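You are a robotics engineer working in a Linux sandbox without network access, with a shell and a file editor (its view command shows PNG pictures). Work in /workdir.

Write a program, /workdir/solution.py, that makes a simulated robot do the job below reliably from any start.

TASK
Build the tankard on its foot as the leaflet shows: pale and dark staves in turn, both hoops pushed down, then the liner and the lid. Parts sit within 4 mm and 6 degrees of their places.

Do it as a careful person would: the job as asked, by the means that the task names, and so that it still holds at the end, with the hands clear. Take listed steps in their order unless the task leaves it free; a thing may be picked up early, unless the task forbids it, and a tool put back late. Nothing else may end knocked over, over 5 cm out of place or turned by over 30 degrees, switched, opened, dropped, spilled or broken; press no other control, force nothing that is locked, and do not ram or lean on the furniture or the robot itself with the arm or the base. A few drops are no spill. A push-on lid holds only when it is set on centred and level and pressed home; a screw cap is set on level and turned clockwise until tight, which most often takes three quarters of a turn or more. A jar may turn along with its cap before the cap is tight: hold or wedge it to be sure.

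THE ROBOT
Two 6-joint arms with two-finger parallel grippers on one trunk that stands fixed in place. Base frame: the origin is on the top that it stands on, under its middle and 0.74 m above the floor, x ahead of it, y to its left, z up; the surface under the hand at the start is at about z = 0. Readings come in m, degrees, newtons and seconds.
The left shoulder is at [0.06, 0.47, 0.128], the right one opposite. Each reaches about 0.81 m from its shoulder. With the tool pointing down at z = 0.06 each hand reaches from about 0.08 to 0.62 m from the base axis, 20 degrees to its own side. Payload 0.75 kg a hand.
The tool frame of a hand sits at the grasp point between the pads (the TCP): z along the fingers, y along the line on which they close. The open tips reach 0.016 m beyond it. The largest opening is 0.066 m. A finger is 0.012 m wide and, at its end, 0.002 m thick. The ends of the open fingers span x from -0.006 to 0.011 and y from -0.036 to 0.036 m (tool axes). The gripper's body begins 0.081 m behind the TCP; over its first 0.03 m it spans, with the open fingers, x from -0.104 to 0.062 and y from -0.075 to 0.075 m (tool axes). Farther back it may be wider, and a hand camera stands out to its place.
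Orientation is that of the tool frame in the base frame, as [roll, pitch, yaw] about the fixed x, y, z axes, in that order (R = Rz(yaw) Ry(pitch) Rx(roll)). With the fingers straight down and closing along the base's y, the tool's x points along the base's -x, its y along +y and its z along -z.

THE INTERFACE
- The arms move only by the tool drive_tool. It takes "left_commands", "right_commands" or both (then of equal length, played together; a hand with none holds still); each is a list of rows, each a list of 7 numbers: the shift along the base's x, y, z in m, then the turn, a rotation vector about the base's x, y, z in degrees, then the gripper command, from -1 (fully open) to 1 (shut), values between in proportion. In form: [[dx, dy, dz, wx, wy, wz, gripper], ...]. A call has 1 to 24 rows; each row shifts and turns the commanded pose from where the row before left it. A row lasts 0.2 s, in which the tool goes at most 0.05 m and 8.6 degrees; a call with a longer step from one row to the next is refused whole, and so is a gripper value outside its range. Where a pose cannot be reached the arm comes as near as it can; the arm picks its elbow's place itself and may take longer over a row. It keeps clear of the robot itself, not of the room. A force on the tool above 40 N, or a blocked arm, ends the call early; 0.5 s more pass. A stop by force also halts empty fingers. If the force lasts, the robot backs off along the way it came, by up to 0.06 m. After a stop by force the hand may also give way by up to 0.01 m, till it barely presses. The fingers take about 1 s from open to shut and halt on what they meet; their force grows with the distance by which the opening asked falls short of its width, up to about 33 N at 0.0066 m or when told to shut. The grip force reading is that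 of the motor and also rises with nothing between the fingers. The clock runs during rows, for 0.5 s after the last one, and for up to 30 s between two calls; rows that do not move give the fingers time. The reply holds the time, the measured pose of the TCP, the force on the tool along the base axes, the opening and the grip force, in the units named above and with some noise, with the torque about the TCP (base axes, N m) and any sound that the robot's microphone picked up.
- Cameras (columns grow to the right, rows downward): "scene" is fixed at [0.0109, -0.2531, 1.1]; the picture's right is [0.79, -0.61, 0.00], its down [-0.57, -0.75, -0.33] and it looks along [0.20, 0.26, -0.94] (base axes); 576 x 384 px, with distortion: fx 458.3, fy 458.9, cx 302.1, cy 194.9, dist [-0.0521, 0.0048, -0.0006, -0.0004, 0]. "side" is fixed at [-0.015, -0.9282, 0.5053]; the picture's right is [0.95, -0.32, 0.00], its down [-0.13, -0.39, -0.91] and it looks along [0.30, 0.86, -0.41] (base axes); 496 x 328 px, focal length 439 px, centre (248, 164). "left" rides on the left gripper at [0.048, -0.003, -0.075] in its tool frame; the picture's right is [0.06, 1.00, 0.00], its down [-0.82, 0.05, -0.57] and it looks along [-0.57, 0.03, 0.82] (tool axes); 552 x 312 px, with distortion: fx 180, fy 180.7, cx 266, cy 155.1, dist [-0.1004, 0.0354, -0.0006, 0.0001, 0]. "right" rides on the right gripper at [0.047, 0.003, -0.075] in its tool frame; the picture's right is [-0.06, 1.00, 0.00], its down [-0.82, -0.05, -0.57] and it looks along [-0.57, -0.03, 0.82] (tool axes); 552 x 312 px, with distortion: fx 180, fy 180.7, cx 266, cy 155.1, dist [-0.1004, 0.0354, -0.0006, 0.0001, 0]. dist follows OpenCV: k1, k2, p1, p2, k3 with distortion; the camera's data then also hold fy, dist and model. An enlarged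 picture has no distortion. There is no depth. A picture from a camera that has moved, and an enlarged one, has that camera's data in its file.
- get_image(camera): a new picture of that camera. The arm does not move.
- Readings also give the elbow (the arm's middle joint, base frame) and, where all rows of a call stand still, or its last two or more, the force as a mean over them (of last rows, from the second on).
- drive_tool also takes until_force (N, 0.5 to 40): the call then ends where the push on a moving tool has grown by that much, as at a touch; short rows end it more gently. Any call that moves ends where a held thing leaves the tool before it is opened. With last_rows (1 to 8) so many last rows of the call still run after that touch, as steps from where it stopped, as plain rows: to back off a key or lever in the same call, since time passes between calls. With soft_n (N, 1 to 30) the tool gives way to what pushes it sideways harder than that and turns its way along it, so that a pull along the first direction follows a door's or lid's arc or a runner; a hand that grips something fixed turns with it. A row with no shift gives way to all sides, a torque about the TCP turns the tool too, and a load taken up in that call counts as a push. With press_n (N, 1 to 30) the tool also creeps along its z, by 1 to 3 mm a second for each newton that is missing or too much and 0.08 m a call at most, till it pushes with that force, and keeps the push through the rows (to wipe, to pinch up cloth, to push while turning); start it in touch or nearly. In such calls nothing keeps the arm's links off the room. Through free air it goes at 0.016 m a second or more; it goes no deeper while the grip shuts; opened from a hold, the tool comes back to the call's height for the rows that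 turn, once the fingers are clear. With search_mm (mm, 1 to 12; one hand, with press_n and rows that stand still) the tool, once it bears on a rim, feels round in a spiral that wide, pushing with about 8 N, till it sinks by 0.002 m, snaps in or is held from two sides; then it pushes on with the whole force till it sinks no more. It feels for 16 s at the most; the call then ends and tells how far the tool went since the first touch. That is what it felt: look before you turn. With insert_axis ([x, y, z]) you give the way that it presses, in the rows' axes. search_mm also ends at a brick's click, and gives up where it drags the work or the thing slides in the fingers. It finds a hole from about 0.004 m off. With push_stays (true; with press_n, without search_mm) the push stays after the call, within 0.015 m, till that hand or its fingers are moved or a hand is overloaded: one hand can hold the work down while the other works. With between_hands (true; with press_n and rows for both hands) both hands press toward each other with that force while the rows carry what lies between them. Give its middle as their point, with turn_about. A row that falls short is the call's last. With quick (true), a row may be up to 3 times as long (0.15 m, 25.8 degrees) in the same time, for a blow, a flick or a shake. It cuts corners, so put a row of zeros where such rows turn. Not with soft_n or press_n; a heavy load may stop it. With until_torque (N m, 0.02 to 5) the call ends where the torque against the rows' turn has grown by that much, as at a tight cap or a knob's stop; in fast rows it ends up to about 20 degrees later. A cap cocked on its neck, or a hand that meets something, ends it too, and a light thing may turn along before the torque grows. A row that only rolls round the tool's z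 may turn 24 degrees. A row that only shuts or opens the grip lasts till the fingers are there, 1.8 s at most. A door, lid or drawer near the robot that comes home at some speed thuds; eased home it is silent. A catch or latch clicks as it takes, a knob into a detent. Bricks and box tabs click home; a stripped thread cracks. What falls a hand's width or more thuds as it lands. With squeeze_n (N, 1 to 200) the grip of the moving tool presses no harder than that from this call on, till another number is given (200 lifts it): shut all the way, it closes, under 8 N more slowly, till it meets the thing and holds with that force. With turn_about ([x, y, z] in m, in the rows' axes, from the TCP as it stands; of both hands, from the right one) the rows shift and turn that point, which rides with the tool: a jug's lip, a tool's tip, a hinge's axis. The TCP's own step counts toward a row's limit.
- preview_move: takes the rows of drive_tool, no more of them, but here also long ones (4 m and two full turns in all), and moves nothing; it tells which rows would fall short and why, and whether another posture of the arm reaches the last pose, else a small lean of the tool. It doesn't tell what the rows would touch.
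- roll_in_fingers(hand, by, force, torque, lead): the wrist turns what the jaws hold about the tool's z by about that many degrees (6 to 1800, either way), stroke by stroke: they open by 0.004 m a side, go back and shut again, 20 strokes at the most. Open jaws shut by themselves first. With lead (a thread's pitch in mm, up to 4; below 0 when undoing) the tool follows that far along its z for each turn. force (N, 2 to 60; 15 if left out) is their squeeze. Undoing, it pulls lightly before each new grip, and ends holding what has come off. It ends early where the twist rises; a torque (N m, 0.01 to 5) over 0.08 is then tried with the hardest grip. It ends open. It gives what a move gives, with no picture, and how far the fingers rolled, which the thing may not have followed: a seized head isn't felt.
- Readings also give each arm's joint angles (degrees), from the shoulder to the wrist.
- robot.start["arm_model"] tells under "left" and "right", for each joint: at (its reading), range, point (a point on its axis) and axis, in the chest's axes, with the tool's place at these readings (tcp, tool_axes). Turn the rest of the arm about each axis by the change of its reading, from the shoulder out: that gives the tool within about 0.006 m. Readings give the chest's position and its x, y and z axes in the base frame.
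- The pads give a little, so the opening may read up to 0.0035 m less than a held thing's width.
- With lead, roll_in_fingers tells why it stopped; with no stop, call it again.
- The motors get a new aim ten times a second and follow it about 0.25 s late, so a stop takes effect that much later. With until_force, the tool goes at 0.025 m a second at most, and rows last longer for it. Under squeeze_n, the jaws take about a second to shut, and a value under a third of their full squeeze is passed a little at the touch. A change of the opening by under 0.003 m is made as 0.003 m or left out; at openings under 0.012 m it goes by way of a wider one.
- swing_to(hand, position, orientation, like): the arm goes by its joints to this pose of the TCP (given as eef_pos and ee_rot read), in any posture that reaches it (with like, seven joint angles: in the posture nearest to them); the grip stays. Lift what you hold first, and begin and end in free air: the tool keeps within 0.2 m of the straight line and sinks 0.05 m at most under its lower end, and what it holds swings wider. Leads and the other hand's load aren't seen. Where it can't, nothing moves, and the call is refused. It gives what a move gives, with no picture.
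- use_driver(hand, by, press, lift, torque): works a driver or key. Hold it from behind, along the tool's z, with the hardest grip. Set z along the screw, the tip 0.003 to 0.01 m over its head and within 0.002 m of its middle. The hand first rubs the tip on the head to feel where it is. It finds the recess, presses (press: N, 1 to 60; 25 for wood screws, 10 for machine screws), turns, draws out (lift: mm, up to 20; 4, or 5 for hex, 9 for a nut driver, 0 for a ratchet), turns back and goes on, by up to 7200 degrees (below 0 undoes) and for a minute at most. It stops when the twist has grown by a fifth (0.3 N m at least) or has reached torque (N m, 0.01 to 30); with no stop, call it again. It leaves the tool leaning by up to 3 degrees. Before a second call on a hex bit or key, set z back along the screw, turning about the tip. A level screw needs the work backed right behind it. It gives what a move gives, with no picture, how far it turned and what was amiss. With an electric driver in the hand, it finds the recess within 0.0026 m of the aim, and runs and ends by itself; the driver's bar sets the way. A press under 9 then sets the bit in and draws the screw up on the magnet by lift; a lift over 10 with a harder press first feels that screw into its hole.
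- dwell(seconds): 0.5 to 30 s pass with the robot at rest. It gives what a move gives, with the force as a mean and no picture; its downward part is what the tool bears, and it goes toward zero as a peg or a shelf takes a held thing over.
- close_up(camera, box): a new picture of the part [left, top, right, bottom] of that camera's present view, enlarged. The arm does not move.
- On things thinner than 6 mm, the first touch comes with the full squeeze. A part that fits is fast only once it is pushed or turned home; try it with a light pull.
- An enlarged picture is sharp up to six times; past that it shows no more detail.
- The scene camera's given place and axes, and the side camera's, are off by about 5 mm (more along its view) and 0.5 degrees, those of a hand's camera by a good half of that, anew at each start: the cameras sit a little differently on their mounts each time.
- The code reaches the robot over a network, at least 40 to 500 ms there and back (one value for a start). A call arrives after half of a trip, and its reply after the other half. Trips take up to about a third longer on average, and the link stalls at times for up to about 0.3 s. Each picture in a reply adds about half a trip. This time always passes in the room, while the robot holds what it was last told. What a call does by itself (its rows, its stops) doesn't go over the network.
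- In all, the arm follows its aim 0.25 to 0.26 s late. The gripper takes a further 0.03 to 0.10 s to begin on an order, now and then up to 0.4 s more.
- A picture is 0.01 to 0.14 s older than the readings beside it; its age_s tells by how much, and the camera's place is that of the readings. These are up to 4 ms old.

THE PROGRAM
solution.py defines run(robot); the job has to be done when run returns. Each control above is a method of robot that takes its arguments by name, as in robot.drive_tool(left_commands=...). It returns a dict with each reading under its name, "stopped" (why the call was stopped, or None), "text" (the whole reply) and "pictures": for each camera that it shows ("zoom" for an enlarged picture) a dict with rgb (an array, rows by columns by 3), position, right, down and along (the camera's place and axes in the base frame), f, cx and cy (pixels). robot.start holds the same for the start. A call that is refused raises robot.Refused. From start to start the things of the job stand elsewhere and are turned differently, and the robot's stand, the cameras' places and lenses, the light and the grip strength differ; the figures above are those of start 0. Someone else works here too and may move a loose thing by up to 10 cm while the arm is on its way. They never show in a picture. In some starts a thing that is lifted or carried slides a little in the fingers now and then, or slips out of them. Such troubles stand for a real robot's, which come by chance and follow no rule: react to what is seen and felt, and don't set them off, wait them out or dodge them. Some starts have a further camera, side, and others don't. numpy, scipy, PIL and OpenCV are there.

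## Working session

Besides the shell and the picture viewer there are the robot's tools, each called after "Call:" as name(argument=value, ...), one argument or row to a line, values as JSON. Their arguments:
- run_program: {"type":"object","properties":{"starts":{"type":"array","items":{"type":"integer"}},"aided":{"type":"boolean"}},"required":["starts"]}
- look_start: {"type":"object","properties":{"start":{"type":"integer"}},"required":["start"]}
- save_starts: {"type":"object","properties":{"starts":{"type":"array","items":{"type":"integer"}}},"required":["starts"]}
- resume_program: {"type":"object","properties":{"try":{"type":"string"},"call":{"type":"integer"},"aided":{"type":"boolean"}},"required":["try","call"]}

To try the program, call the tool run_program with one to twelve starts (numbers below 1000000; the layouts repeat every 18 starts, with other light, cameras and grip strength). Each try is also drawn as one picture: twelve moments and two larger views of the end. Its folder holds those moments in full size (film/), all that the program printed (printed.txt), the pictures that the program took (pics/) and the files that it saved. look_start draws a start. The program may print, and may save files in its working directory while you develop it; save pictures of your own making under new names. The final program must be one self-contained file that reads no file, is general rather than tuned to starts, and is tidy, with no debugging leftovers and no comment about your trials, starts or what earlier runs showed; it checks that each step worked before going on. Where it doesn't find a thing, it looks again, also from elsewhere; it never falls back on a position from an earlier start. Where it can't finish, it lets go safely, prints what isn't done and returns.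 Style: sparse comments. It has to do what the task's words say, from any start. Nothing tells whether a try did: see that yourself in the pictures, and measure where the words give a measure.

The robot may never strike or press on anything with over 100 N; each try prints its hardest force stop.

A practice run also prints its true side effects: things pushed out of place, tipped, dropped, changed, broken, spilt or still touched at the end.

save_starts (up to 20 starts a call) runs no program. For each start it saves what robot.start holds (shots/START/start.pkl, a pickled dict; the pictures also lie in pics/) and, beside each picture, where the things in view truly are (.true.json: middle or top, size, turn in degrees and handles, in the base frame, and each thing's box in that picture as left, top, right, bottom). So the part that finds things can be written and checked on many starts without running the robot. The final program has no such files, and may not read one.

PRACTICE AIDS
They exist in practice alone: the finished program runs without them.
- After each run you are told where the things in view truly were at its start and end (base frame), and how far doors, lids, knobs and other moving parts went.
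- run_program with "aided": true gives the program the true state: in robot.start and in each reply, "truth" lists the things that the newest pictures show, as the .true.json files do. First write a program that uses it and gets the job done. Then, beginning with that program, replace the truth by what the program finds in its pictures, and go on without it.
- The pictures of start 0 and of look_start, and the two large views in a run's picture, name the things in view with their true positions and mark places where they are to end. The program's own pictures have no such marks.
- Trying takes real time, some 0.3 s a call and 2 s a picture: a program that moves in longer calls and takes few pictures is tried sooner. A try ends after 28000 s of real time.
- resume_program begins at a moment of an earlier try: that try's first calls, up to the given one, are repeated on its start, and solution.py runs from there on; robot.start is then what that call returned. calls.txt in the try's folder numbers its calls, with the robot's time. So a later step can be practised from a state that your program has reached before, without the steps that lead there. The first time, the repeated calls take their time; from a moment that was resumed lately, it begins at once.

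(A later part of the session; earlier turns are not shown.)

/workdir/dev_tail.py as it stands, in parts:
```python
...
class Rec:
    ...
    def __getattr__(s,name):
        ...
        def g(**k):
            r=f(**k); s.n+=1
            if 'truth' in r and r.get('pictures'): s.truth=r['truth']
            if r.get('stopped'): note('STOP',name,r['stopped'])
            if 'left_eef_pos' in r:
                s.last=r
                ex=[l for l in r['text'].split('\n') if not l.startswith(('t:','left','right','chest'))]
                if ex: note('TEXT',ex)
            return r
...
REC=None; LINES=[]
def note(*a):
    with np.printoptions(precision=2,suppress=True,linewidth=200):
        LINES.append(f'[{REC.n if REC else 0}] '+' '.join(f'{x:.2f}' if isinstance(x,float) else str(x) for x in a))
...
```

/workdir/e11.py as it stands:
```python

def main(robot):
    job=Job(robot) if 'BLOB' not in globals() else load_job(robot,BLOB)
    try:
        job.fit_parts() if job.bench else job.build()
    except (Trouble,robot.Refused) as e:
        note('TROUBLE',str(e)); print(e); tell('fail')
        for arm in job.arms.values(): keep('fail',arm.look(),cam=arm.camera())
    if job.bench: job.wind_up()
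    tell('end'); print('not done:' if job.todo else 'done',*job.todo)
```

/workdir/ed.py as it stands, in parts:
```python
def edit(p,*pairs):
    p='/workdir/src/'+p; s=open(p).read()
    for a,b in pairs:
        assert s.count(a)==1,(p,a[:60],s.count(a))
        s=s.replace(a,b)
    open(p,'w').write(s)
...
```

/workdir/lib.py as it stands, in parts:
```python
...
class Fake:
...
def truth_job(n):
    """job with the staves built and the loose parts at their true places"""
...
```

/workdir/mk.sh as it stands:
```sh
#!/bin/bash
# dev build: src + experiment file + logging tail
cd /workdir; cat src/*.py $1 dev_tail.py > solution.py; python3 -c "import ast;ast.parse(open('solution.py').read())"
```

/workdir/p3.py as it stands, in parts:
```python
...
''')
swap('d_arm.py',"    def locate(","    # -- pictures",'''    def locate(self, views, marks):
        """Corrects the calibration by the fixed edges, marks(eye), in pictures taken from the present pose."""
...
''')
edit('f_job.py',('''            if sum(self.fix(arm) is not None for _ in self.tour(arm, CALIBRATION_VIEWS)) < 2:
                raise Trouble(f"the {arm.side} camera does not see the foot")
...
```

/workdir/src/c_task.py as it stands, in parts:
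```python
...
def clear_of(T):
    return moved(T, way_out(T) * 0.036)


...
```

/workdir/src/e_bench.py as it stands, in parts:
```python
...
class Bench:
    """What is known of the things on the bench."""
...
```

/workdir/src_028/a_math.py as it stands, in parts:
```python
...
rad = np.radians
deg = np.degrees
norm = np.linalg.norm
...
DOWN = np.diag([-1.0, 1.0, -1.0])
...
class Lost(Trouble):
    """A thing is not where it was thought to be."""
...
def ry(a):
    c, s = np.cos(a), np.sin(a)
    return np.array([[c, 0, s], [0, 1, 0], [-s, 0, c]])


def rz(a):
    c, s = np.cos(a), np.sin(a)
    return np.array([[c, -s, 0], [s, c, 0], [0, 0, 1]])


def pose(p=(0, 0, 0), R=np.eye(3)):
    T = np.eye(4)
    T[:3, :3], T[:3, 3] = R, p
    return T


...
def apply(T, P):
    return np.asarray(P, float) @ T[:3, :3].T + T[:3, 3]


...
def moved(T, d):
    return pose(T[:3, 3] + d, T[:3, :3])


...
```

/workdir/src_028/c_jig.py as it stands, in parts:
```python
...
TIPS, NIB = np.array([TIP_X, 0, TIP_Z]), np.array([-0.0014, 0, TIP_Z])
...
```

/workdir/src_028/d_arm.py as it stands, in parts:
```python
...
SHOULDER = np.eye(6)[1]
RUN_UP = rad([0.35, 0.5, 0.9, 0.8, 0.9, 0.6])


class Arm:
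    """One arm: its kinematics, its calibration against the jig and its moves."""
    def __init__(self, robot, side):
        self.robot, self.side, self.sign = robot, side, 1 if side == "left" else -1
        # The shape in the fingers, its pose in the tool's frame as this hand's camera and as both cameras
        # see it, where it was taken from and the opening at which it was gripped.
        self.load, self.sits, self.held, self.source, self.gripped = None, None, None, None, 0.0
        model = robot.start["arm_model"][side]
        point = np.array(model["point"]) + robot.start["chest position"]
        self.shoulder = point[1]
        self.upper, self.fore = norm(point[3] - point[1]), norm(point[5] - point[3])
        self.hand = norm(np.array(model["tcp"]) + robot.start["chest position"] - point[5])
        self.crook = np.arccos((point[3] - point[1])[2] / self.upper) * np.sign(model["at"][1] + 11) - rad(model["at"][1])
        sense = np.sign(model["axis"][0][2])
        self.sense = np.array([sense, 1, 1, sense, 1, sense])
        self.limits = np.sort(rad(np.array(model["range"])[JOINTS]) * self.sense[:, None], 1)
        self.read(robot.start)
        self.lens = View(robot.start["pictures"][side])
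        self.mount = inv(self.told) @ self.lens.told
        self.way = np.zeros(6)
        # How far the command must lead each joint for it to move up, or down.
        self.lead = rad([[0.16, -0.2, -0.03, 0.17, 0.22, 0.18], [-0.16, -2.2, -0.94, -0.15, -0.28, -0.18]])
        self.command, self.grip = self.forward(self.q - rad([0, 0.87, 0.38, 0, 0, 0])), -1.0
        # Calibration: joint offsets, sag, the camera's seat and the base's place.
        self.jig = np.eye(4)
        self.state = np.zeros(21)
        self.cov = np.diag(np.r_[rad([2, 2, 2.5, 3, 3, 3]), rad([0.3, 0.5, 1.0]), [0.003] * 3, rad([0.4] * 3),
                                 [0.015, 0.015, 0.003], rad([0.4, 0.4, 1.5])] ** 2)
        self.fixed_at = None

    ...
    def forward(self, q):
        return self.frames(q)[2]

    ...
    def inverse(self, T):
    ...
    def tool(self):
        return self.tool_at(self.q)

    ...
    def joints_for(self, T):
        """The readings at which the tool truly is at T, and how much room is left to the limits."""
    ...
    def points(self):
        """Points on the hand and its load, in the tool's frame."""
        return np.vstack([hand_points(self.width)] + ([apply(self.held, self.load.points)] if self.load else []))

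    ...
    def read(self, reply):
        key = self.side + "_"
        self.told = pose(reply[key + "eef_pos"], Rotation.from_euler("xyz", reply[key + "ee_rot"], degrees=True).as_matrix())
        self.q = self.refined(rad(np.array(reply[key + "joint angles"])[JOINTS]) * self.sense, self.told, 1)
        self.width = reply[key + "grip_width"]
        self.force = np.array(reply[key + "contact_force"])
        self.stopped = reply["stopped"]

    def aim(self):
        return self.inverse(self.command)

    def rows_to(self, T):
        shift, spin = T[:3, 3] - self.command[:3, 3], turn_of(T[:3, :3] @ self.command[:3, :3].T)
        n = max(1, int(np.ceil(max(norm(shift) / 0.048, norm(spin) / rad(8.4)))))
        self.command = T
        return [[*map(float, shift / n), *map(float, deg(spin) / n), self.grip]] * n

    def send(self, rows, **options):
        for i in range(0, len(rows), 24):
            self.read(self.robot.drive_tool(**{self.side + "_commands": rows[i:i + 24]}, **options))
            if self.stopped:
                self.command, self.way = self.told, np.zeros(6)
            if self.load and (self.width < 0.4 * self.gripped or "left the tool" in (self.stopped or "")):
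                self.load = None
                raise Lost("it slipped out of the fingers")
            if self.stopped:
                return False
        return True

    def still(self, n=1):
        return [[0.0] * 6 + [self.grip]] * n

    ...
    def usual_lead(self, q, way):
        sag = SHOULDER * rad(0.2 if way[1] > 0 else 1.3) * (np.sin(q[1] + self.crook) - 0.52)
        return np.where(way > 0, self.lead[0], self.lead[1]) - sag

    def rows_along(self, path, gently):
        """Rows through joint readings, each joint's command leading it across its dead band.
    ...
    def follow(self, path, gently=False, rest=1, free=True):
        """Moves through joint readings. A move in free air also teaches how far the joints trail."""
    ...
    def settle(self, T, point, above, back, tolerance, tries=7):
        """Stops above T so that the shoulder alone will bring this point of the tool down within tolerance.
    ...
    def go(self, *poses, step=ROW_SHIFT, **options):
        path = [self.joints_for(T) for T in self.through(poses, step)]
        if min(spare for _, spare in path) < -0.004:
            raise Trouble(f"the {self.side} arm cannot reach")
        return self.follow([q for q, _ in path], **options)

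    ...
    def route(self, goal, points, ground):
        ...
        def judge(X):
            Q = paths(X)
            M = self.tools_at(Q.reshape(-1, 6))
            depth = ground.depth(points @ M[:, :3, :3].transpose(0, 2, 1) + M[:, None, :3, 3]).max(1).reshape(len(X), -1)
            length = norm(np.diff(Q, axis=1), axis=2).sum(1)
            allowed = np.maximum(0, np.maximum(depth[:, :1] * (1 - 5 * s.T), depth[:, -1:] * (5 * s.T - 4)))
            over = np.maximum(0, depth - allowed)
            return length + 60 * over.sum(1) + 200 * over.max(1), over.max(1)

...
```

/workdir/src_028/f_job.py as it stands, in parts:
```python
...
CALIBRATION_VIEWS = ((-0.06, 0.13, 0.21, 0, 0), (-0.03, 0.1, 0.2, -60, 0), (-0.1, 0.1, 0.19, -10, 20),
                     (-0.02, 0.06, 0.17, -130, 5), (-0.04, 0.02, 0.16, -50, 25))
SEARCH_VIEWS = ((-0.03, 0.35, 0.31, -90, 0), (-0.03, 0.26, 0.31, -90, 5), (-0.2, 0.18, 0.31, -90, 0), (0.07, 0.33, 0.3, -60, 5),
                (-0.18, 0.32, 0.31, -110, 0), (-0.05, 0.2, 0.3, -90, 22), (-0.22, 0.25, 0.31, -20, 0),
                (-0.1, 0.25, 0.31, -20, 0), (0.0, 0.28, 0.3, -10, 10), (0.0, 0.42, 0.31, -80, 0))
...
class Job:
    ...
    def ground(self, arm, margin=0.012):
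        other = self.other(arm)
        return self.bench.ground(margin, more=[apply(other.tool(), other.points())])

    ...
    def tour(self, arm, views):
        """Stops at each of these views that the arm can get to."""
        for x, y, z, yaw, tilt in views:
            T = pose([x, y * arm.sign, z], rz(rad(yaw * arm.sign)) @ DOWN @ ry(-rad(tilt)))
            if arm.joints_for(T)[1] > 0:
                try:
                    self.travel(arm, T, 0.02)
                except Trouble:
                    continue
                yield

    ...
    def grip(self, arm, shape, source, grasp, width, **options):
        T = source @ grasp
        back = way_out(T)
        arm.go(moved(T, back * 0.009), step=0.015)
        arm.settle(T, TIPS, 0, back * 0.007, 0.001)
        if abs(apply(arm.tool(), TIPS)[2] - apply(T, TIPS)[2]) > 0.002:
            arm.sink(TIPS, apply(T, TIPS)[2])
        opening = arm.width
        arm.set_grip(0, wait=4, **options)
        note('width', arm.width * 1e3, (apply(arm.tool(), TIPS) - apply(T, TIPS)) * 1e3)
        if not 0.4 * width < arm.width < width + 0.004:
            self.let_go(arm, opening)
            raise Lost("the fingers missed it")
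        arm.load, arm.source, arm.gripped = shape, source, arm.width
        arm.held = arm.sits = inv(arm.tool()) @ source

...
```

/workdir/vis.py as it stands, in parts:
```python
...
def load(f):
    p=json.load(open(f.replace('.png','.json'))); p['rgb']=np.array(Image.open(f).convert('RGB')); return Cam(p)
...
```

```bash
cd /workdir; export OMP_NUM_THREADS=1; python3 - <<'E'
import numpy as np
np.set_printoptions(precision=1,suppress=True,linewidth=200)
t=np.load('runs/030_start70/trace.npy')
for r in t:
    if 585<=r[0]<=612: print(int(r[0]),int(r[1]),np.degrees(r[2:8]),np.degrees(r[8:14]),r[14:17])
E
grep -n '^\[\(58[5-9]\|59[0-9]\|60[0-9]\)\]' runs/030_start70/log.txt | cut -c1-220 | head -20; sed -n '588,602p' runs/030_start70/calls.txt | cut -c1-200
```

```text
585 1 [-75.5  -8.1 111.8  14.2  42.2 -30.1] [-75.6  -6.5 112.2  14.4  42.3 -30.4] [ 3.  -8.6  0. ]
586 -1 [ 43.2 -41.8 125.9  -1.9  95.3  41.4] [ 43.7 -40.1 125.2  -2.1  95.1  41.7] [4.8 7.  4.9]
587 1 [-38.7 -22.6  94.6  -4.9 106.2  51.9] [-39.2 -21.3  95.2  -5.  106.   51.5] [ 2.8 -3.1 -5.5]
592 1 [-50.  -11.4  85.7  -7.8 100.7  40. ] [-50.4 -11.5  86.6  -7.6 100.6  39.8] [-5.   7.7 -7.9]
597 1 [-86.1  -4.7  79.2  -4.5 105.3   4.1] [-67.5 -35.7  62.3  -4.3 115.3  29.5] [ 0.5 -2.6 -0.9]
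598 1 [-86.1  -4.7  79.2  -4.5 105.3   4.1] [-87.8 -19.7  91.2   9.2 105.6   6. ] [1.5 0.3 6. ]
603 1 [-28.6  -6.6  83.6  -7.3  98.4  31.7] [-19.6 -12.3  87.8   1.4  92.   41.2] [-10.    2.   -7.2]
608 1 [-79.  -31.8 101.8  -5.3 108.5  31.6] [-71.4 -46.6 106.3   4.1 109.8  42. ] [ 4.9 -4.2  7.2]
6:[589] see left 60 0.28 [  5.14 -14.78   1.04  -5.69   0.3   -3.54]
7:[589] SPOT liner [ 54. 324.   0.] [ 59.14 309.22   1.04] 0.28 6
8:[590] see left 13 0.06 [-1.34 -0.74  1.66 -0.42 -0.6   0.36]
9:[590] SPOT liner [-318.  376.    0.] [-319.34  375.26    1.66] 0.06 1
10:[591] see left 23 0.12 [  2.61 -18.72  -0.15  -0.74   0.85  -5.76]
11:[591] SPOT liner [ -2. 340.   0.] [  0.61 321.28  -0.15] 0.12 1
12:[594] see left 11 0.05 [ 0.81 -1.7  -0.56  0.65 -0.13  0.02]
13:[594] SPOT liner [-322.  244.    0.] [-321.19  242.3    -0.56] 0.05 1
14:[595] see left 29 0.13 [ -1.8  -13.59  -0.66   1.61   0.54  -0.7 ]
15:[595] SPOT liner [ 10. 300.   0.] [  8.2  286.41  -0.66] 0.13 2
16:[596] see left 35 0.18 [10.81 12.93  2.03 -1.28  1.51 -0.02]
17:[596] SPOT liner [110. 172.   0.] [120.81 184.93   2.03] 0.18 2
18:[596] DETOUR left [11.57 48.31 48.71  6.17 19.3  19.63] [ -32.46  258.57  310.57 -200.    180.13  310.06]
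19:[600] see left 30 0.13 [ 1.99 -0.46  1.7  -0.12  1.33 -0.05]
20:[600] SPOT liner [ 26. 308.   0.] [ 27.99 307.54   1.7 ] 0.13 1
21:[601] see left 23 0.14 [ 0.55 -1.71  0.62 -0.83  0.48 -0.05]
22:[601] SPOT liner [ 70. 152.   0.] [ 70.55 150.29   0.62] 0.14 1
23:[602] see left 15 0.09 [-0.8  -0.38 -0.64 -0.04  0.67  0.23]
24:[602] SPOT liner [-26. 320.   0.] [-26.8  319.62  -0.64] 0.09 1
25:[605] see left 30 0.13 [ 2.75  1.89  1.41 -0.07  2.35  0.05]
588 875.6 s get_image
589 875.7 s close_up
590 876.2 s close_up
591 876.5 s close_up
592 878.5 s drive_tool
593 878.6 s get_image
594 878.7 s close_up
595 879.0 s close_up
596 879.3 s close_up
597 883.1 s drive_tool
598 885.8 s drive_tool
599 885.9 s get_image
600 886.0 s close_up
601 886.3 s close_up
602 886.5 s close_up
```

```bash
cd /workdir; cat > e14.py <<'E'

def main(robot):
    job=Job(robot); arm=job.arms[1]
    def show(tag):
        r=REC.last
        note(tag,deg(arm.aim()),deg(arm.q),r['t'],[l for l in r['text'].split('\n') if not l.split(':')[0] in r])
    def to(q,n): 
        arm.follow(list(np.linspace(arm.q,rad(np.array(q,float)),n)[1:]),rest=2); show('to')
    def resync():
        q=arm.q+arm.usual_lead(arm.q,np.zeros(6)); T=arm.forward(q)
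        try:
            r=robot.swing_to(hand='left',position=[float(v) for v in T[:3,3]],orientation=[float(v) for v in Rotation.from_matrix(T[:3,:3]).as_euler('xyz',degrees=True)])
            arm.read(r); arm.command=T; arm.way=np.zeros(6); show('swing')
        except robot.Refused as e: note('refused',str(e))
    home=[-50.4,-11.5,86.6,-7.6,100.6,39.8]
    to(home,8)
    rows=arm.rows_along(list(np.linspace(arm.q,rad([-62,-57,36,-4,119,30]),14)[1:]),False)
    note('preview',robot.preview_move(left_commands=rows[:24])['text'])
    arm.send(rows+arm.still(2)); show('up')
    to(home,14); to([-45,-15,90,-7,100,40],4)
    resync(); to(home,4); to([-45,-15,90,-7,100,40],4)
    # near the pole
    rows=arm.rows_along(list(np.linspace(arm.q,rad([-92,5,72,-4,105,4]),14)[1:]),False)
    note('preview',robot.preview_move(left_commands=rows[:24])['text'])
    arm.send(rows+arm.still(2)); show('pole')
    to(home,14); to([-45,-15,90,-7,100,40],4)
    resync(); to(home,4); to([-45,-15,90,-7,100,40],4)
    # out of reach
    T=arm.command
    arm.send(arm.rows_to(moved(T,[0.4,0,0.0]))+arm.still(2)); show('far')
    arm.send(arm.rows_to(T)+arm.still(2)); show('back')
    resync(); to(home,8); to([-45,-15,90,-7,100,40],4)
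E
./mk.sh e14.py
```

```text
(no output)
```

Call:
run_program(
  starts=[70],
)

```text
start 70: the program ran to its end; ended at 36 s after 20 calls; force stops 0; side effects: none; picture: runs/035_start70/film.png
truly, at the start (base frame, m): pale stave middle [0.162, 0.105, 0.067], turned -180.0 degrees; pale stave middle [0.207, 0.105, 0.067], turned -180.0 degrees; pale stave middle [0.252, 0.105, 0.067], turned -180.0 degrees; pale stave middle [0.297, 0.105, 0.067], turned -180.0 degrees; pale stave middle [0.342, 0.105, 0.067], turned -180.0 degrees; pale stave middle [0.387, 0.105, 0.067], turned -180.0 degrees; dark stave middle [0.163, -0.184, 0.067], turned 0.0 degrees; dark stave middle [0.208, -0.184, 0.067], turned 0.0 degrees; dark stave middle [0.253, -0.184, 0.067], turned 0.0 degrees; dark stave middle [0.298, -0.184, 0.067], turned 0.0 degrees; dark stave middle [0.343, -0.184, 0.067], turned 0.0 degrees; dark stave middle [0.388, -0.184, 0.067], turned 0.0 degrees; plain hoop middle [0.068, 0.288, 0.008], turned 36.0 degrees; handle hoop middle [0.018, -0.224, 0.016], turned -80.0 degrees; steel liner middle [0.457, 0.278, 0.064], turned 2.0 degrees; tankard lid middle [0.366, -0.281, 0.022], turned 99.0 degrees
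truly, at the end (base frame, m): pale stave middle [0.162, 0.105, 0.067], turned -180.0 degrees; pale stave middle [0.207, 0.105, 0.067], turned -180.0 degrees; pale stave middle [0.252, 0.105, 0.067], turned -180.0 degrees; pale stave middle [0.297, 0.105, 0.067], turned -180.0 degrees; pale stave middle [0.342, 0.105, 0.067], turned -180.0 degrees; pale stave middle [0.387, 0.105, 0.067], turned -180.0 degrees; dark stave middle [0.163, -0.184, 0.067], turned 0.0 degrees; dark stave middle [0.208, -0.184, 0.067], turned 0.0 degrees; dark stave middle [0.253, -0.184, 0.067], turned 0.0 degrees; dark stave middle [0.298, -0.184, 0.067], turned 0.0 degrees; dark stave middle [0.343, -0.184, 0.067], turned 0.0 degrees; dark stave middle [0.388, -0.184, 0.067], turned 0.0 degrees; plain hoop middle [0.068, 0.288, 0.008], turned 36.0 degrees; handle hoop middle [0.018, -0.224, 0.016], turned -80.0 degrees; steel liner middle [0.457, 0.278, 0.064], turned 2.0 degrees; tankard lid middle [0.366, -0.281, 0.022], turned 99.0 degrees
```

```bash
cd /workdir; cut -c1-900 runs/035_start70/log.txt
```

```text
[1] to [-50.24 -13.52  86.57  -7.75 100.82  39.98] [-50.32 -12.28  86.7   -7.75 100.7   39.75] 3.80 []
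[2] preview every row is in reach
[3] up [117.84  12.02  35.06 174.42 143.11  27.22] [-39.08 -34.52  61.29 -17.91 111.51  42.25] 5.90 []
[4] to [-50.06 -11.52  86.56  -6.93 100.32  39.12] [-59.     1.17  31.23  -2.42 124.78  32.99] 7.70 []
[5] to [-44.85 -16.66  90.52  -7.14  99.16  40.18] [-58.57   2.21  28.91  -2.41 125.9   32.91] 8.40 []
[6] swing [-58.68   0.35  27.97  -2.6  125.5   32.79] [-58.48   1.93  28.21  -2.59 125.69  32.88] 9.20 []
[7] to [-50.19 -13.26  86.67  -7.79 100.21  40.04] [-50.49 -12.03  87.01  -7.65 100.35  39.76] 11.40 []
[8] to [-44.7  -16.23  89.66  -6.89  99.86  40.2 ] [-44.85 -14.82  89.93  -6.92  99.81  40.25] 13.00 []
[9] preview every row is in reach
[10] pole [-92.1    4.86  71.06  -3.97 105.21   3.88] [-91.91   4.74  72.42  -4.   104.61   4.25] 16.70 []
[11] to [-50.19 -13.36  86.62  -7.79 100.26  40.02] [-50.67 -11.77  86.47  -7.6  100.73  39.71] 20.30 []
[12] to [-44.52 -16.59  90.15  -6.89  99.53  40.22] [-44.63 -15.15  90.21  -7.02  99.83  40.1 ] 21.80 []
[13] swing [-44.74 -16.6   89.27  -7.21  99.48  39.97] [-44.75 -15.18  90.    -7.01  99.75  39.98] 22.60 []
[14] to [-50.5  -11.64  85.66  -7.79 100.81  39.68] [-50.51 -11.6   86.45  -7.71 100.58  39.89] 24.20 []
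[15] to [-44.78 -16.5   90.02  -6.89  99.66  39.68] [-44.98 -15.05  90.17  -6.84  99.71  39.59] 25.80 []
[16] far [-17.38  46.3   11.22 -10.48 119.2   63.25] [-23.52  37.83  13.9  -10.6  124.56  56.18] 27.80 []
[17] back [-44.78 -16.5   90.02  -6.89  99.66  39.68] [-82.19 -29.   100.77  -1.39  99.79   3.37] 30.90 []
[18] swing [-82.29 -30.14  99.84  -1.57  99.47   3.24] [-82.19 -29.01 100.36  -1.5   99.8    3.36] 31.70 []
[19] to [-50.18 -11.59  85.67  -7.78 100.81  40.02] [-50.2  -11.83  86.61  -7.63 100.65  39.99] 34.10 []
[20] to [-44.97 -16.5   90.01  -6.9   99.68  40.02] [-44.78 -14.91  89.89  -7.02 100.11  40.17] 35.60 []
```

```bash
cd /workdir; sed -i "s/\[l for l in r\['text'\].split('\\\\n') if not l.split(':')\[0\] in r\]/[k for k in r if k not in robot.start],r['stopped'],r['text'] if tag in('up','far') else ''/" e14.py; grep -n "note(tag" e14.py; ./mk.sh e14.py
```

```text
6:        note(tag,deg(arm.aim()),deg(arm.q),r['t'],[k for k in r if k not in robot.start],r['stopped'],r['text'] if tag in('up','far') else '')
```

Call:
run_program(
  starts=[70],
)

```text
start 70: the program ran to its end; ended at 36 s after 20 calls; force stops 0; side effects: none; picture: runs/036_start70/film.png
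truly, at the start (base frame, m): pale stave middle [0.162, 0.105, 0.067], turned -180.0 degrees; pale stave middle [0.207, 0.105, 0.067], turned -180.0 degrees; pale stave middle [0.252, 0.105, 0.067], turned -180.0 degrees; pale stave middle [0.297, 0.105, 0.067], turned -180.0 degrees; pale stave middle [0.342, 0.105, 0.067], turned -180.0 degrees; pale stave middle [0.387, 0.105, 0.067], turned -180.0 degrees; dark stave middle [0.163, -0.184, 0.067], turned 0.0 degrees; dark stave middle [0.208, -0.184, 0.067], turned 0.0 degrees; dark stave middle [0.253, -0.184, 0.067], turned 0.0 degrees; dark stave middle [0.298, -0.184, 0.067], turned 0.0 degrees; dark stave middle [0.343, -0.184, 0.067], turned 0.0 degrees; dark stave middle [0.388, -0.184, 0.067], turned 0.0 degrees; plain hoop middle [0.068, 0.288, 0.008], turned 36.0 degrees; handle hoop middle [0.018, -0.224, 0.016], turned -80.0 degrees; steel liner middle [0.457, 0.278, 0.064], turned 2.0 degrees; tankard lid middle [0.366, -0.281, 0.022], turned 99.0 degrees
truly, at the end (base frame, m): pale stave middle [0.162, 0.105, 0.067], turned -180.0 degrees; pale stave middle [0.207, 0.105, 0.067], turned -180.0 degrees; pale stave middle [0.252, 0.105, 0.067], turned -180.0 degrees; pale stave middle [0.297, 0.105, 0.067], turned -180.0 degrees; pale stave middle [0.342, 0.105, 0.067], turned -180.0 degrees; pale stave middle [0.387, 0.105, 0.067], turned -180.0 degrees; dark stave middle [0.163, -0.184, 0.067], turned 0.0 degrees; dark stave middle [0.208, -0.184, 0.067], turned 0.0 degrees; dark stave middle [0.253, -0.184, 0.067], turned 0.0 degrees; dark stave middle [0.298, -0.184, 0.067], turned 0.0 degrees; dark stave middle [0.343, -0.184, 0.067], turned 0.0 degrees; dark stave middle [0.388, -0.184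, 0.067], turned 0.0 degrees; plain hoop middle [0.068, 0.288, 0.008], turned 36.0 degrees; handle hoop middle [0.018, -0.224, 0.016], turned -80.0 degrees; steel liner middle [0.457, 0.278, 0.064], turned 2.0 degrees; tankard lid middle [0.366, -0.281, 0.022], turned 99.0 degrees
```

```bash
cd /workdir; cut -c1-400 runs/036_start70/log.txt | head -60
```

```text
[1] to [-50.24 -13.52  86.57  -7.75 100.82  39.98] [-50.32 -12.28  86.7   -7.75 100.7   39.75] 3.80 ['left_mean force', 'right_mean force', "left joints allow a turn about the tool's z of"] None 
[2] preview every row is in reach
[3] up [117.84  12.02  35.06 174.42 143.11  27.22] [-39.08 -34.52  61.29 -17.91 111.51  42.25] 5.90 ['left hand out of reach, approached as far as the arm can', "left joints allow a turn about the tool's z of"] None t: 5.9
left_eef_pos: [0.1319, 0.3378, 0.5316]
left_ee_rot: [154.3, 36.3, 77.2]
left_contact_force: [3.0, -2.1, -7.8]
left_moment: [-0.27, -0.21, 0.06]
left_grip_width: 0.0659
left_finger_force: 0.0
left_joint angles: [39.1, -34.5, 0.0, 61.3, 17.9, 111.5, -42.3]
left_elbow: [-0.0341, 0.5462, 0.409]
left hand out of reach, approached as far as the arm can: row 7 (row 7: the arm can't take that pose from this posture; short by 0.031 m and 4.0 degrees)
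right_eef_pos: [0.3101, -0.1711, 0.2668]
right_ee_rot: [-179.4, -0.3, 180.0]
right_contact_force: [-1.3, -2.2, -1.0]
right_moment: [0.18, -0.05, 0.01]
right_grip_width: 0.0659
right_finger_force: 0.0
right_joint angles: [50.1, 7.0, 0.0, 73.8, -0.1, 99.8, 50.0]
right_elbow: [0.1209, -0.3972, 0.419]
left joints allow a turn about the tool's z of: [130.0, -220.0]
chest position: [0.0, -0.0002, 0.1278]
chest axes: [[1.0, 0.0, 0.0], [0.0, 1.0, 0.0], [0.0, 0.0, 1.0]]
[4] to [-50.06 -11.52  86.56  -6.93 100.32  39.12] [-59.     1.17  31.23  -2.42 124.78  32.99] 7.70 ['left hand out of reach, approached as far as the arm can', "left joints allow a turn about the tool's z of"] None 
[5] to [-44.85 -16.66  90.52  -7.14  99.16  40.18] [-58.57   2.21  28.91  -2.41 125.9   32.91] 8.40 ['left hand out of reach, approached as far as the arm can', "left joints allow a turn about the tool's z of"] None 
[6] swing [-58.68   0.35  27.97  -2.6  125.5   32.79] [-58.48   1.93  28.21  -2.59 125.69  32.88] 9.20 [] None 
[7] to [-50.19 -13.26  86.67  -7.79 100.21  40.04] [-50.49 -12.03  87.01  -7.65 100.35  39.76] 11.40 ['left_mean force', 'right_mean force', "left joints allow a turn about the tool's z of"] None 
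[8] to [-44.7  -16.23  89.66  -6.89  99.86  40.2 ] [-44.85 -14.82  89.93  -6.92  99.81  40.25] 13.00 ['left_mean force', 'right_mean force', "left joints allow a turn about the tool's z of"] None 
[9] preview every row is in reach
[10] pole [-92.1    4.86  71.06  -3.97 105.21   3.88] [-91.91   4.74  72.42  -4.   104.61   4.25] 16.70 ['left_mean force', 'right_mean force', "left joints allow a turn about the tool's z of"] None 
[11] to [-50.19 -13.36  86.62  -7.79 100.26  40.02] [-50.67 -11.77  86.47  -7.6  100.73  39.71] 20.30 ['left_mean force', 'right_mean force', "left joints allow a turn about the tool's z of"] None 
[12] to [-44.52 -16.59  90.15  -6.89  99.53  40.22] [-44.63 -15.15  90.21  -7.02  99.83  40.1 ] 21.80 ['left_mean force', 'right_mean force', "left joints allow a turn about the tool's z of"] None 
[13] swing [-44.74 -16.6   89.27  -7.21  99.48  39.97] [-44.75 -15.18  90.    -7.01  99.75  39.98] 22.60 [] None 
[14] to [-50.5  -11.64  85.66  -7.79 100.81  39.68] [-50.51 -11.6   86.45  -7.71 100.58  39.89] 24.20 ['left_mean force', 'right_mean force', "left joints allow a turn about the tool's z of"] None 
[15] to [-44.78 -16.5   90.02  -6.89  99.66  39.68] [-44.98 -15.05  90.17  -6.84  99.71  39.59] 25.80 ['left_mean force', 'right_mean force', "left joints allow a turn about the tool's z of"] None 
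[16] far [-17.38  46.3   11.22 -10.48 119.2   63.25] [-23.52  37.83  13.9  -10.6  124.56  56.18] 27.80 ['left hand out of reach, approached as far as the arm can', "left joints allow a turn about the tool's z of"] None t: 27.8
left_eef_pos: [0.486, 0.2514, 0.317]
left_ee_rot: [-178.8, 9.2, 94.1]
left_contact_force: [-6.5, 2.0, -3.3]
left_moment: [-0.1, -0.37, 0.11]
left_grip_width: 0.0659
left_finger_force: 0.0
left_joint angles: [23.5, 37.8, 0.0, 13.9, 10.6, 124.6, -56.2]
left_elbow: [0.272, 0.3778, 0.3281]
left hand out of reach, approached as far as the arm can: row 6 (row 6: joint 5 at its end (1 is at the shoulder); short by 0.026 m and 0.0 degrees)
right_eef_pos: [0.3101, -0.1711, 0.267]
right_ee_rot: [-179.4, -0.3, -179.9]
right_contact_force: [-0.5, -0.2, 0.2]
right_moment: [0.02, 0.03, -0.04]
right_grip_width: 0.0659
right_finger_force: 0.1
right_joint angles: [50.1, 7.0, 0.0, 73.8, -0.1, 99.9, 50.0]
right_elbow: [0.121, -0.3961, 0.419]
left joints allow a turn about the tool's z of: [120.0, -230.0]
chest position: [0.0, -0.0002, 0.1278]
chest axes: [[1.0, 0.0, 0.0], [0.0, 1.0, 0.0], [0.0, 0.0, 1.0]]
[17] back [-44.78 -16.5   90.02  -6.89  99.66  39.68] [-82.19 -29.   100.77  -1.39  99.79   3.37] 30.90 ['left_mean force', 'right_mean force', "left joints allow a turn about the tool's z of"] None 
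[18] swing [-82.29 -30.14  99.84  -1.57  99.47   3.24] [-82.19 -29.01 100.36  -1.5   99.8    3.36] 31.70 [] None 
[19] to [-50.18 -11.59  85.67  -7.78 100.81  40.02] [-50.2  -11.83  86.61  -7.63 100.65  39.99] 34.10 ['left_mean force', 'right_mean force', "left joints allow a turn about the tool's z of"] None 
[20] to [-44.97 -16.5   90.01  -6.9   99.68  40.02] [-44.78 -14.91  89.89  -7.02 100.11  40.17] 35.60 ['left_mean force', 'right_mean force', "left joints allow a turn about the tool's z of"] None 
```

```bash
cd /workdir; export OMP_NUM_THREADS=1; python3 - <<'E'
from lib import *
a=Arm(Fake(16),'left')
np.set_printoptions(precision=4)
print(a.forward(rad([-23.52,37.83,13.9,-10.6,124.56,56.18]))[:3,3])
T=a.forward(rad([-23.52,37.83,13.9,-10.6,124.56,56.18])); T=moved(T,[-0.4,0,0])
print(deg(a.inverse(T)),'vs',[-82.19,-29.,100.77,-1.39,99.79,3.37])
print(a.upper,a.fore,deg(a.crook),a.shoulder)
E
python3 - <<'E'
import numpy as np,glob
np.set_printoptions(precision=1,suppress=True,linewidth=200)
for f in sorted(glob.glob('/workdir/runs/028*/trace.npy')):
    t=np.load(f); d=np.degrees(np.abs(t[:,2:8]-t[:,8:14])).max(1)
    print(f[-18:-10],[(int(r[0]),int(x)) for r,x in zip(t,d) if x>5])
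E
```

```text
[0.4859 0.2516 0.3169]
[-81.498  -29.5265 100.8943  -1.9086  99.5235   4.0436] vs [-82.19, -29.0, 100.77, -1.39, 99.79, 3.37]
0.3058679780558926 0.30002923190915914 11.228635855908964 [0.0599 0.47   0.1277]
_start52 [(34, 141), (35, 24), (54, 27), (75, 41), (77, 13), (86, 83), (183, 43), (200, 42), (235, 21), (242, 58), (282, 7), (336, 5)]
_start53 [(76, 7), (83, 91), (144, 14), (178, 14), (231, 14), (239, 59), (280, 7), (329, 5)]
_start55 [(93, 7), (100, 24), (184, 7), (191, 58), (257, 7), (264, 57), (363, 14)]
_start56 [(34, 14), (72, 7), (79, 92), (141, 7), (174, 14), (210, 7), (217, 54), (259, 7), (338, 9)]
_start57 [(94, 13), (103, 24), (191, 7), (200, 58), (265, 7), (272, 54), (365, 14), (416, 24)]
_start59 []
_start60 [(33, 14), (71, 14), (80, 92), (170, 14), (207, 7), (214, 53), (388, 14), (517, 62), (525, 19)]
_start63 [(96, 7), (103, 24), (190, 7), (198, 58), (273, 54), (361, 14), (504, 19), (512, 54)]
_start65 [(90, 13), (98, 24), (179, 7), (187, 58), (249, 7), (256, 54), (351, 14)]
_start66 [(90, 13), (178, 7), (186, 57), (245, 6), (253, 54), (337, 15)]
_start67 [(33, 5), (70, 21), (79, 97), (94, 20), (104, 165), (105, 49), (152, 33), (194, 82), (209, 27), (280, 9)]
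_start69 [(33, 14), (69, 14), (77, 91), (140, 7), (147, 24), (210, 7), (217, 53), (326, 14), (537, 29)]
```

```bash
cd /workdir; export OMP_NUM_THREADS=1
python3 - <<'E'
from ed import *
edit('d_arm.py',
("RUN_UP = rad([0.35, 0.5, 0.9, 0.8, 0.9, 0.6])\n","RUN_UP = rad([0.35, 0.5, 0.9, 0.8, 0.9, 0.6])\nDROOP = rad([0, 0.87, 0.38, 0, 0, 0])\n"),
("self.forward(self.q - rad([0, 0.87, 0.38, 0, 0, 0])), -1.0","self.forward(self.q - DROOP), -1.0"),
("""        self.stopped = reply["stopped"]
""",""),
("""            self.read(self.robot.drive_tool(**{self.side + "_commands": rows[i:i + 24]}, **options))
            if self.stopped:
                self.command, self.way = self.told, np.zeros(6)
            if self.load and (self.width < 0.4 * self.gripped or "left the tool" in (self.stopped or "")):
                self.load = None
                raise Lost("it slipped out of the fingers")
            if self.stopped:
                return False
        return True
""","""            reply = self.robot.drive_tool(**{self.side + "_commands": rows[i:i + 24]}, **options)
            stopped, short = reply["stopped"], any("out of reach" in key for key in reply)
            self.read(reply)
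            if stopped:
                self.command, self.way = self.told, np.zeros(6)
            elif short:
                self.aim_here()
            if self.load and (self.width < 0.4 * self.gripped or "left the tool" in (stopped or "")):
                self.load = None
                raise Lost("it slipped out of the fingers")
            if stopped or short:
                return False
        return True

    def aim_here(self):
        \"\"\"A row that falls short leaves the commanded pose unknown, so it is set anew.\"\"\"
        self.command, self.way = self.forward(self.q - DROOP), np.zeros(6)
        angles = Rotation.from_matrix(self.command[:3, :3]).as_euler("xyz", degrees=True)
        try:
            self.read(self.robot.swing_to(hand=self.side, position=self.command[:3, 3].tolist(), orientation=angles.tolist(),
                                          like=np.insert(deg(self.q * self.sense), 2, 0).tolist()))
        except self.robot.Refused:
            self.command = self.told
"""),
("""            length = norm(np.diff(Q, axis=1), axis=2).sum(1)
""","""            # The wrist keeps away from the shoulder's upright axis, where the arm cannot follow.
            out = self.upper * np.sin(Q[..., 1] + self.crook) + self.fore * np.sin(Q[..., 1] + Q[..., 2])
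            depth = np.maximum(depth, 0.1 - out)
            length = norm(np.diff(Q, axis=1), axis=2).sum(1)
"""),
)
edit('f_job.py',
("""            if arm.joints_for(T)[1] > 0:
""","""            if arm.joints_for(T)[1] > 0 and self.bench.ground(0.016).depth(apply(T, arm.points())).max() <= 0:
"""),
("""        arm.settle(T, TIPS, 0, back * 0.007, 0.001)
""","""        if arm.settle(T, TIPS, 0, back * 0.007, 0.001) > 0.005:
            arm.go(clear_of(arm.tool()), step=0.012, gently=True)
            raise Lost("the hand did not get to it")
"""))
E
sed -i "s/            if r.get('stopped'): note('STOP',name,r\['stopped'\])/&\n            for key in r:\n                if 'out of reach' in key: note('SHORT',key[:5],r[key])/" dev_tail.py; grep -n "SHORT" dev_tail.py; grep -n "\.stopped" src/*.py; cat t34.py | head -40; grep -h "settle" runs/028*/log.txt | wc -l
```

```text
15:                if 'out of reach' in key: note('SHORT',key[:5],r[key])
from lib import *
job=saved_job('runs/028_start69/job.pkl'); B=job.bench; a=job.arms[1]; t=np.load('runs/028_start69/trace.npy')
job.arms[-1].q=t[(t[:,1]==-1)&(t[:,0]<375)][-1,8:14]; print('right',job.arms[-1].tool()[:3,3])
e=[e for e in logof('028_start69') if e['n']==374][0]
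a.q=t[t[:,0]==373][0,8:14]; a.load=PLAIN; a.held=a.seat()@e['T']; a.width=.002
B.loose={'liner':pose([-.058,.29,0])}
home=pose(UP*.044)
for S in ROUND:
    T=raised(pose(UP*.133)@S,.035)@inv(a.held)
    if norm(T[:2,3]-[.027,.0397])<.008: break
g=a.joints_for(T)[0]; Q=a.route(g,a.points(),job.ground(a,.024)); M=a.tools_at(Q)
for q,m in list(zip(Q,M))[::3]:
    P=apply(m,a.points()); k=(P[:,0]-P[:,2]/1.65).argmax()
    print(deg(q).round(0),(m[:3,3]*1e3).round(0),'front',(P[k]*1e3).round(0))
1001
```

```bash
cd /workdir; export OMP_NUM_THREADS=1; cat > t39.py <<'E'
from lib import *
for n in (0,1,2,6,13,16):
    job=truth_job(n); B=job.bench
    out=[]
    for stage,views in ((0,CALIBRATION_VIEWS),(1,SEARCH_VIEWS)):
        b=Bench(B.jig) if stage==0 else B
        g=b.ground(0.016)
        for arm in job.arms.values():
            s=''
            for x,y,z,yaw,tilt in views:
                T=pose([x,y*arm.sign,z],rz(rad(yaw*arm.sign))@DOWN@ry(-rad(tilt)))
                s+='r' if arm.joints_for(T)[1]<=0 else 'd' if g.depth(apply(T,arm.points())).max()>0 else '.'
            out.append(s)
    print(n,*out)
E
python3 t39.py; grep -h "\] width" runs/02[78]*/log.txt | sed 's/.*\[//; s/\]//' | awk '{d=sqrt($1*$1+$2*$2); if(d>2.0) print d, $0}' | sort -n | tail -5
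```

```text
0 ..... ..... ..d....... ..........
1 ..... ..... .......... ..........
2 ..... ..... .......... ..........
6 ..... ..... .......... ..d.......
13 ..... ..d.. .......... ..d.......
16 ..d.. ..... ..d....... ..........
2.05548 -1.55 -1.35 -3.75
2.18888  0.74  2.06 -0.35
2.46489 -2.31  0.86 -1.18
2.65096 2.   1.74 1.22
4.15496 -3.74  1.81 -1.1 
```

```bash
cd /workdir; cut -c1-200 runs/028_start59/log.txt | head -70; diff src_028/f_job.py src/f_job.py | head -60; diff src_028/g_staves.py src/g_staves.py | head -40
```

```text
[6] fix left (576, 0.82) [ 5.18  8.78 -4.2   5.54  0.9  -1.93]
[8] fix left (588, 0.81) [ 0.9  -1.28  1.04  0.17  0.03  0.01]
[10] fix left (495, 0.79) [ 0.05 -0.83 -1.   -0.05  0.03  0.31]
[12] fix left (471, 0.86) [ 0.7  -0.31 -0.25  0.15 -0.01 -0.23]
[14] fix left (443, 0.78) [ 0.09 -0.46 -0.25  0.01  0.04  0.13]
[17] fix right (319, 0.4) [-3.12 -3.37 18.98 -3.94 -4.78 -4.83]
[19] fix right (337, 0.47) [-0.47  1.99 -6.93  0.71  0.59  0.64]
[21] fix right (221, 0.37) [-5.59 -0.42  0.16  1.67 -0.4   1.18]
[23] fix right (346, 0.94) [-16.04  -5.63  -5.66  -0.19   2.03   0.72]
[25] fix right (364, 0.76) [-38.16   0.98   8.23   3.21   1.28  -0.3 ]
[25] least 0.01
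[25] PLAN 30 (-1, 5) [('right', 0, 25), ('left', 30, 25)]
[28] fix right None [0. 0. 0. 0. 0. 0.]
[30] settle [ 3.76  2.48 -0.03] 15.85 [ 0.35 -1.2  -0.71 -0.14 -0.54  0.11] [1 1 1 1 1 1]
[31] settle [-6.22 -2.56 -0.05] -15.86 [-0.35  1.2   0.76  0.19  0.27 -0.08] [1 1 1 1 1 1]
[32] settle [-3.65  0.29 -0.  ] -3.36 [0.04 0.09 0.39 0.   0.14 0.02] [1 1 1 1 1 1]
[33] settle [-2.37  1.88 -0.  ] -1.16 [ 0.21  0.18 -0.15  0.08  0.56 -0.16] [0 1 1 0 1 0]
[34] settle [-1.58 -0.7  -0.  ] -0.87 [-0.05  0.22 -0.22  0.    0.28 -0.18] [1 1 1 1 1 1]
[35] settle [-3.08  0.91 -0.  ] -1.19 [ 0.12 -0.41  0.9  -0.13 -0.68 -0.07] [0 1 1 0 1 0]
[36] settle [-2.75  0.51 -0.01] -3.60 [ 0.11  0.37  0.01 -0.09  0.42 -0.17] [0 1 1 0 1 0]
[38] width 8.60 [-3.74  1.81 -1.1 ]
[41] see right 98 0.77 [-4.94  8.97  2.07  4.    2.93  3.91]
[42] fix right (480, 0.62) [14.97  9.59 -1.21 -0.11  0.69  1.72]
[44] settle [-3.06 -1.3  -0.  ] 5.65 [ 0.01 -0.27  0.85 -0.26 -0.44 -0.22] [1 1 1 1 1 1]
[45] settle [-2.24 -0.86 -0.  ] 6.90 [-0.07  0.12 -0.04 -0.09  0.13  0.36] [1 1 1 1 1 1]
[46] settle [-1.85 -0.26 -0.  ] 8.11 [-0.18  0.09 -0.17  0.25  0.21 -0.11] [1 1 1 1 1 1]
[47] settle [-0.44 -0.74 -0.  ] 7.99 [-0.18  0.18 -0.25  0.17 -0.03  0.09] [0 1 1 0 1 0]
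[48] settle [-1.58 -0.4  -0.  ] 7.73 [-0.1  -0.09  0.22  0.1  -0.19 -0.18] [1 0 0 1 0 1]
[49] settle [-3.4  -0.47 -0.  ] 8.69 [-0.12 -0.45  0.63  0.07 -0.2   0.33] [0 1 1 0 1 0]
[50] settle [-1.63 -0.98 -0.  ] 7.44 [-0.14 -0.04  0.19  0.03 -0.18  0.1 ] [0 1 1 0 1 0]
[51] entry [-0.7  -1.28  0.99] [ 0.06  0.22 -0.24]
[52] entry [ 0.02 -0.17  0.56] [ 0.16  0.19 -0.29]
[54] see right 125 0.80 [ 1.65 -2.2  -0.73 -0.63 -0.25  0.12]
[55] fix right (432, 0.83) [-0.24  3.35  1.07 -0.14 -0.   -0.36]
[57] settle [-1.82 -0.86 -0.  ] 8.08 [-0.07 -0.19  0.31 -0.03 -0.21 -0.25] [1 1 1 1 1 1]
[58] settle [-3.12  0.42  0.  ] 5.15 [ 0.03 -0.2   0.83 -0.02 -0.42  0.17] [1 1 1 1 1 1]
[59] settle [-2.22  0.01 -0.  ] 6.97 [-0.02 -0.18  0.49 -0.   -0.32  0.18] [0 1 1 0 1 0]
[60] settle [-1.59 -1.37 -0.  ] 8.65 [-0.07  0.53 -1.11 -0.21  0.91  0.43] [0 1 1 0 1 0]
[61] settle [-1.33 -0.34 -0.  ] 7.79 [-0.03 -0.23  0.47 -0.02 -0.47 -0.05] [1 1 1 1 1 1]
[62] settle [-0.87 -1.25 -0.  ] 9.31 [ 0.01  0.04 -0.32 -0.29  0.07  0.37] [0 1 1 0 1 0]
[63] settle [-2.42  0.05 -0.  ] 8.11 [ 0.04 -0.08  0.09 -0.11  0.08  0.13] [1 1 1 1 1 1]
[64] entry [-2.22 -1.64 -3.05] [-0.27  0.46 -0.15]
[65] entry [-1.65 -1.14 -3.11] [-0.21  0.39 -0.17]
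[67] see right 126 0.81 [ 2.51 -1.02 -0.35  0.01 -0.64  0.2 ]
[68] fix right (459, 0.86) [-0.21  0.22 -0.01  0.1  -0.07 -0.09]
[70] settle [-1.6  -0.66 -0.  ] 9.51 [ 0.01  0.19 -0.65 -0.16  0.56 -0.06] [1 1 1 1 1 1]
[71] settle [-1.96 -0.24 -0.  ] 6.02 [ 0.07  0.12  0.11 -0.21 -0.03  0.21] [1 1 1 1 1 1]
[72] settle [-0.54  0.11 -0.  ] 7.63 [-0.05 -0.16  0.42  0.1  -0.58  0.14] [0 1 1 0 1 0]
[73] entry [-1.23 -1.29 -2.69] [ 0.07  0.4  -0.37]
[74] entry [-0.59 -0.25 -2.94] [ 0.18  0.45 -0.36]
[76] see right 125 0.80 [ 1.56 -0.19 -0.6   0.25 -0.3   0.24]
[77] fix right (456, 0.86) [ 0.24  0.43  0.57 -0.06  0.09 -0.06]
[79] settle [-1.56 -0.09 -0.  ] 8.19 [ 0.08 -0.33  0.55 -0.17 -0.47  0.01] [1 1 1 1 1 1]
[80] settle [-2.16  1.11 -0.  ] 7.22 [ 0.01 -0.14  0.39  0.14 -0.2   0.09] [0 1 1 0 1 0]
[81] settle [-1.32  0.01 -0.  ] 7.54 [ 0.    0.22 -0.31 -0.04  0.21  0.16] [1 1 1 1 1 1]
[82] settle [-2.65  0.36 -0.  ] 7.67 [-0.1  -0.15  0.32  0.2  -0.03  0.09] [0 1 1 0 1 0]
[83] settle [-2.36  0.76 -0.  ] 7.16 [-0.12 -0.18  0.5   0.34 -0.22 -0.21] [0 1 1 0 1 0]
[84] settle [-1.56 -0.35 -0.  ] 8.83 [-0.1  -0.19  0.2   0.11 -0.14 -0.22] [1 1 1 1 1 1]
[85] settle [-3.24  0.24 -0.  ] 6.91 [-0.12 -0.46  1.01  0.23 -0.49 -0.13] [0 1 1 0 1 0]
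[87] see right 137 0.88 [ 0.89 -1.23 -0.54 -0.01  0.33 -0.38]
[88] fix right (458, 0.87) [-0.49 -0.2  -0.25  0.08 -0.07 -0.05]
[90] settle [-1.05  0.19 -0.  ] 7.43 [ 0.1  -0.33  0.71 -0.15 -0.72 -0.04] [1 1 1 1 1 1]
[91] settle [-3.49  0.58 -0.  ] 7.48 [ 0.05  0.05 -0.07 -0.05  0.46  0.2 ] [0 1 1 0 1 0]
[92] settle [-2.58 -0.08 -0.  ] 7.07 [-0.09 -0.49  1.05  0.13 -0.67 -0.04] [0 1 1 0 1 0]
[93] settle [-1.95 -0.47 -0.  ] 12.46 [-0.11 -0.08 -0.7   0.05  0.68  0.15] [0 1 1 0 1 0]
[94] settle [-1.88 -0.3  -0.  ] 7.61 [-0.09  0.21 -0.32  0.06  0.35  0.12] [0 1 1 0 1 0]
[95] settle [-1.88 -0.95 -0.  ] 6.50 [-0.16  0.15 -0.01  0.07  0.08  0.14] [0 1 1 0 1 0]
[96] settle [-1.53  0.24 -0.  ] 6.33 [-0.02  0.1   0.13  0.04 -0.12  0.1 ] [1 1 1 1 1 1]
[97] entry [-0.41 -1.58 -2.62] [ 0.    0.3  -0.14]
[98] entry [-0.51 -1.44 -2.82] [ 0.02  0.31 -0.19]
46c46
<             if arm.joints_for(T)[1] > 0:
---
>             if arm.joints_for(T)[1] > 0 and self.bench.ground(0.016).depth(apply(T, arm.points())).max() <= 0:
205c205,207
<         arm.settle(T, TIPS, 0, back * 0.007, 0.001)
---
>         if arm.settle(T, TIPS, 0, back * 0.007, 0.001) > 0.005:
>             arm.go(clear_of(arm.tool()), step=0.012, gently=True)
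>             raise Lost("the hand did not get to it")
```

```bash
cd /workdir; ./mk.sh e11.py
```

```text
(no output)
```

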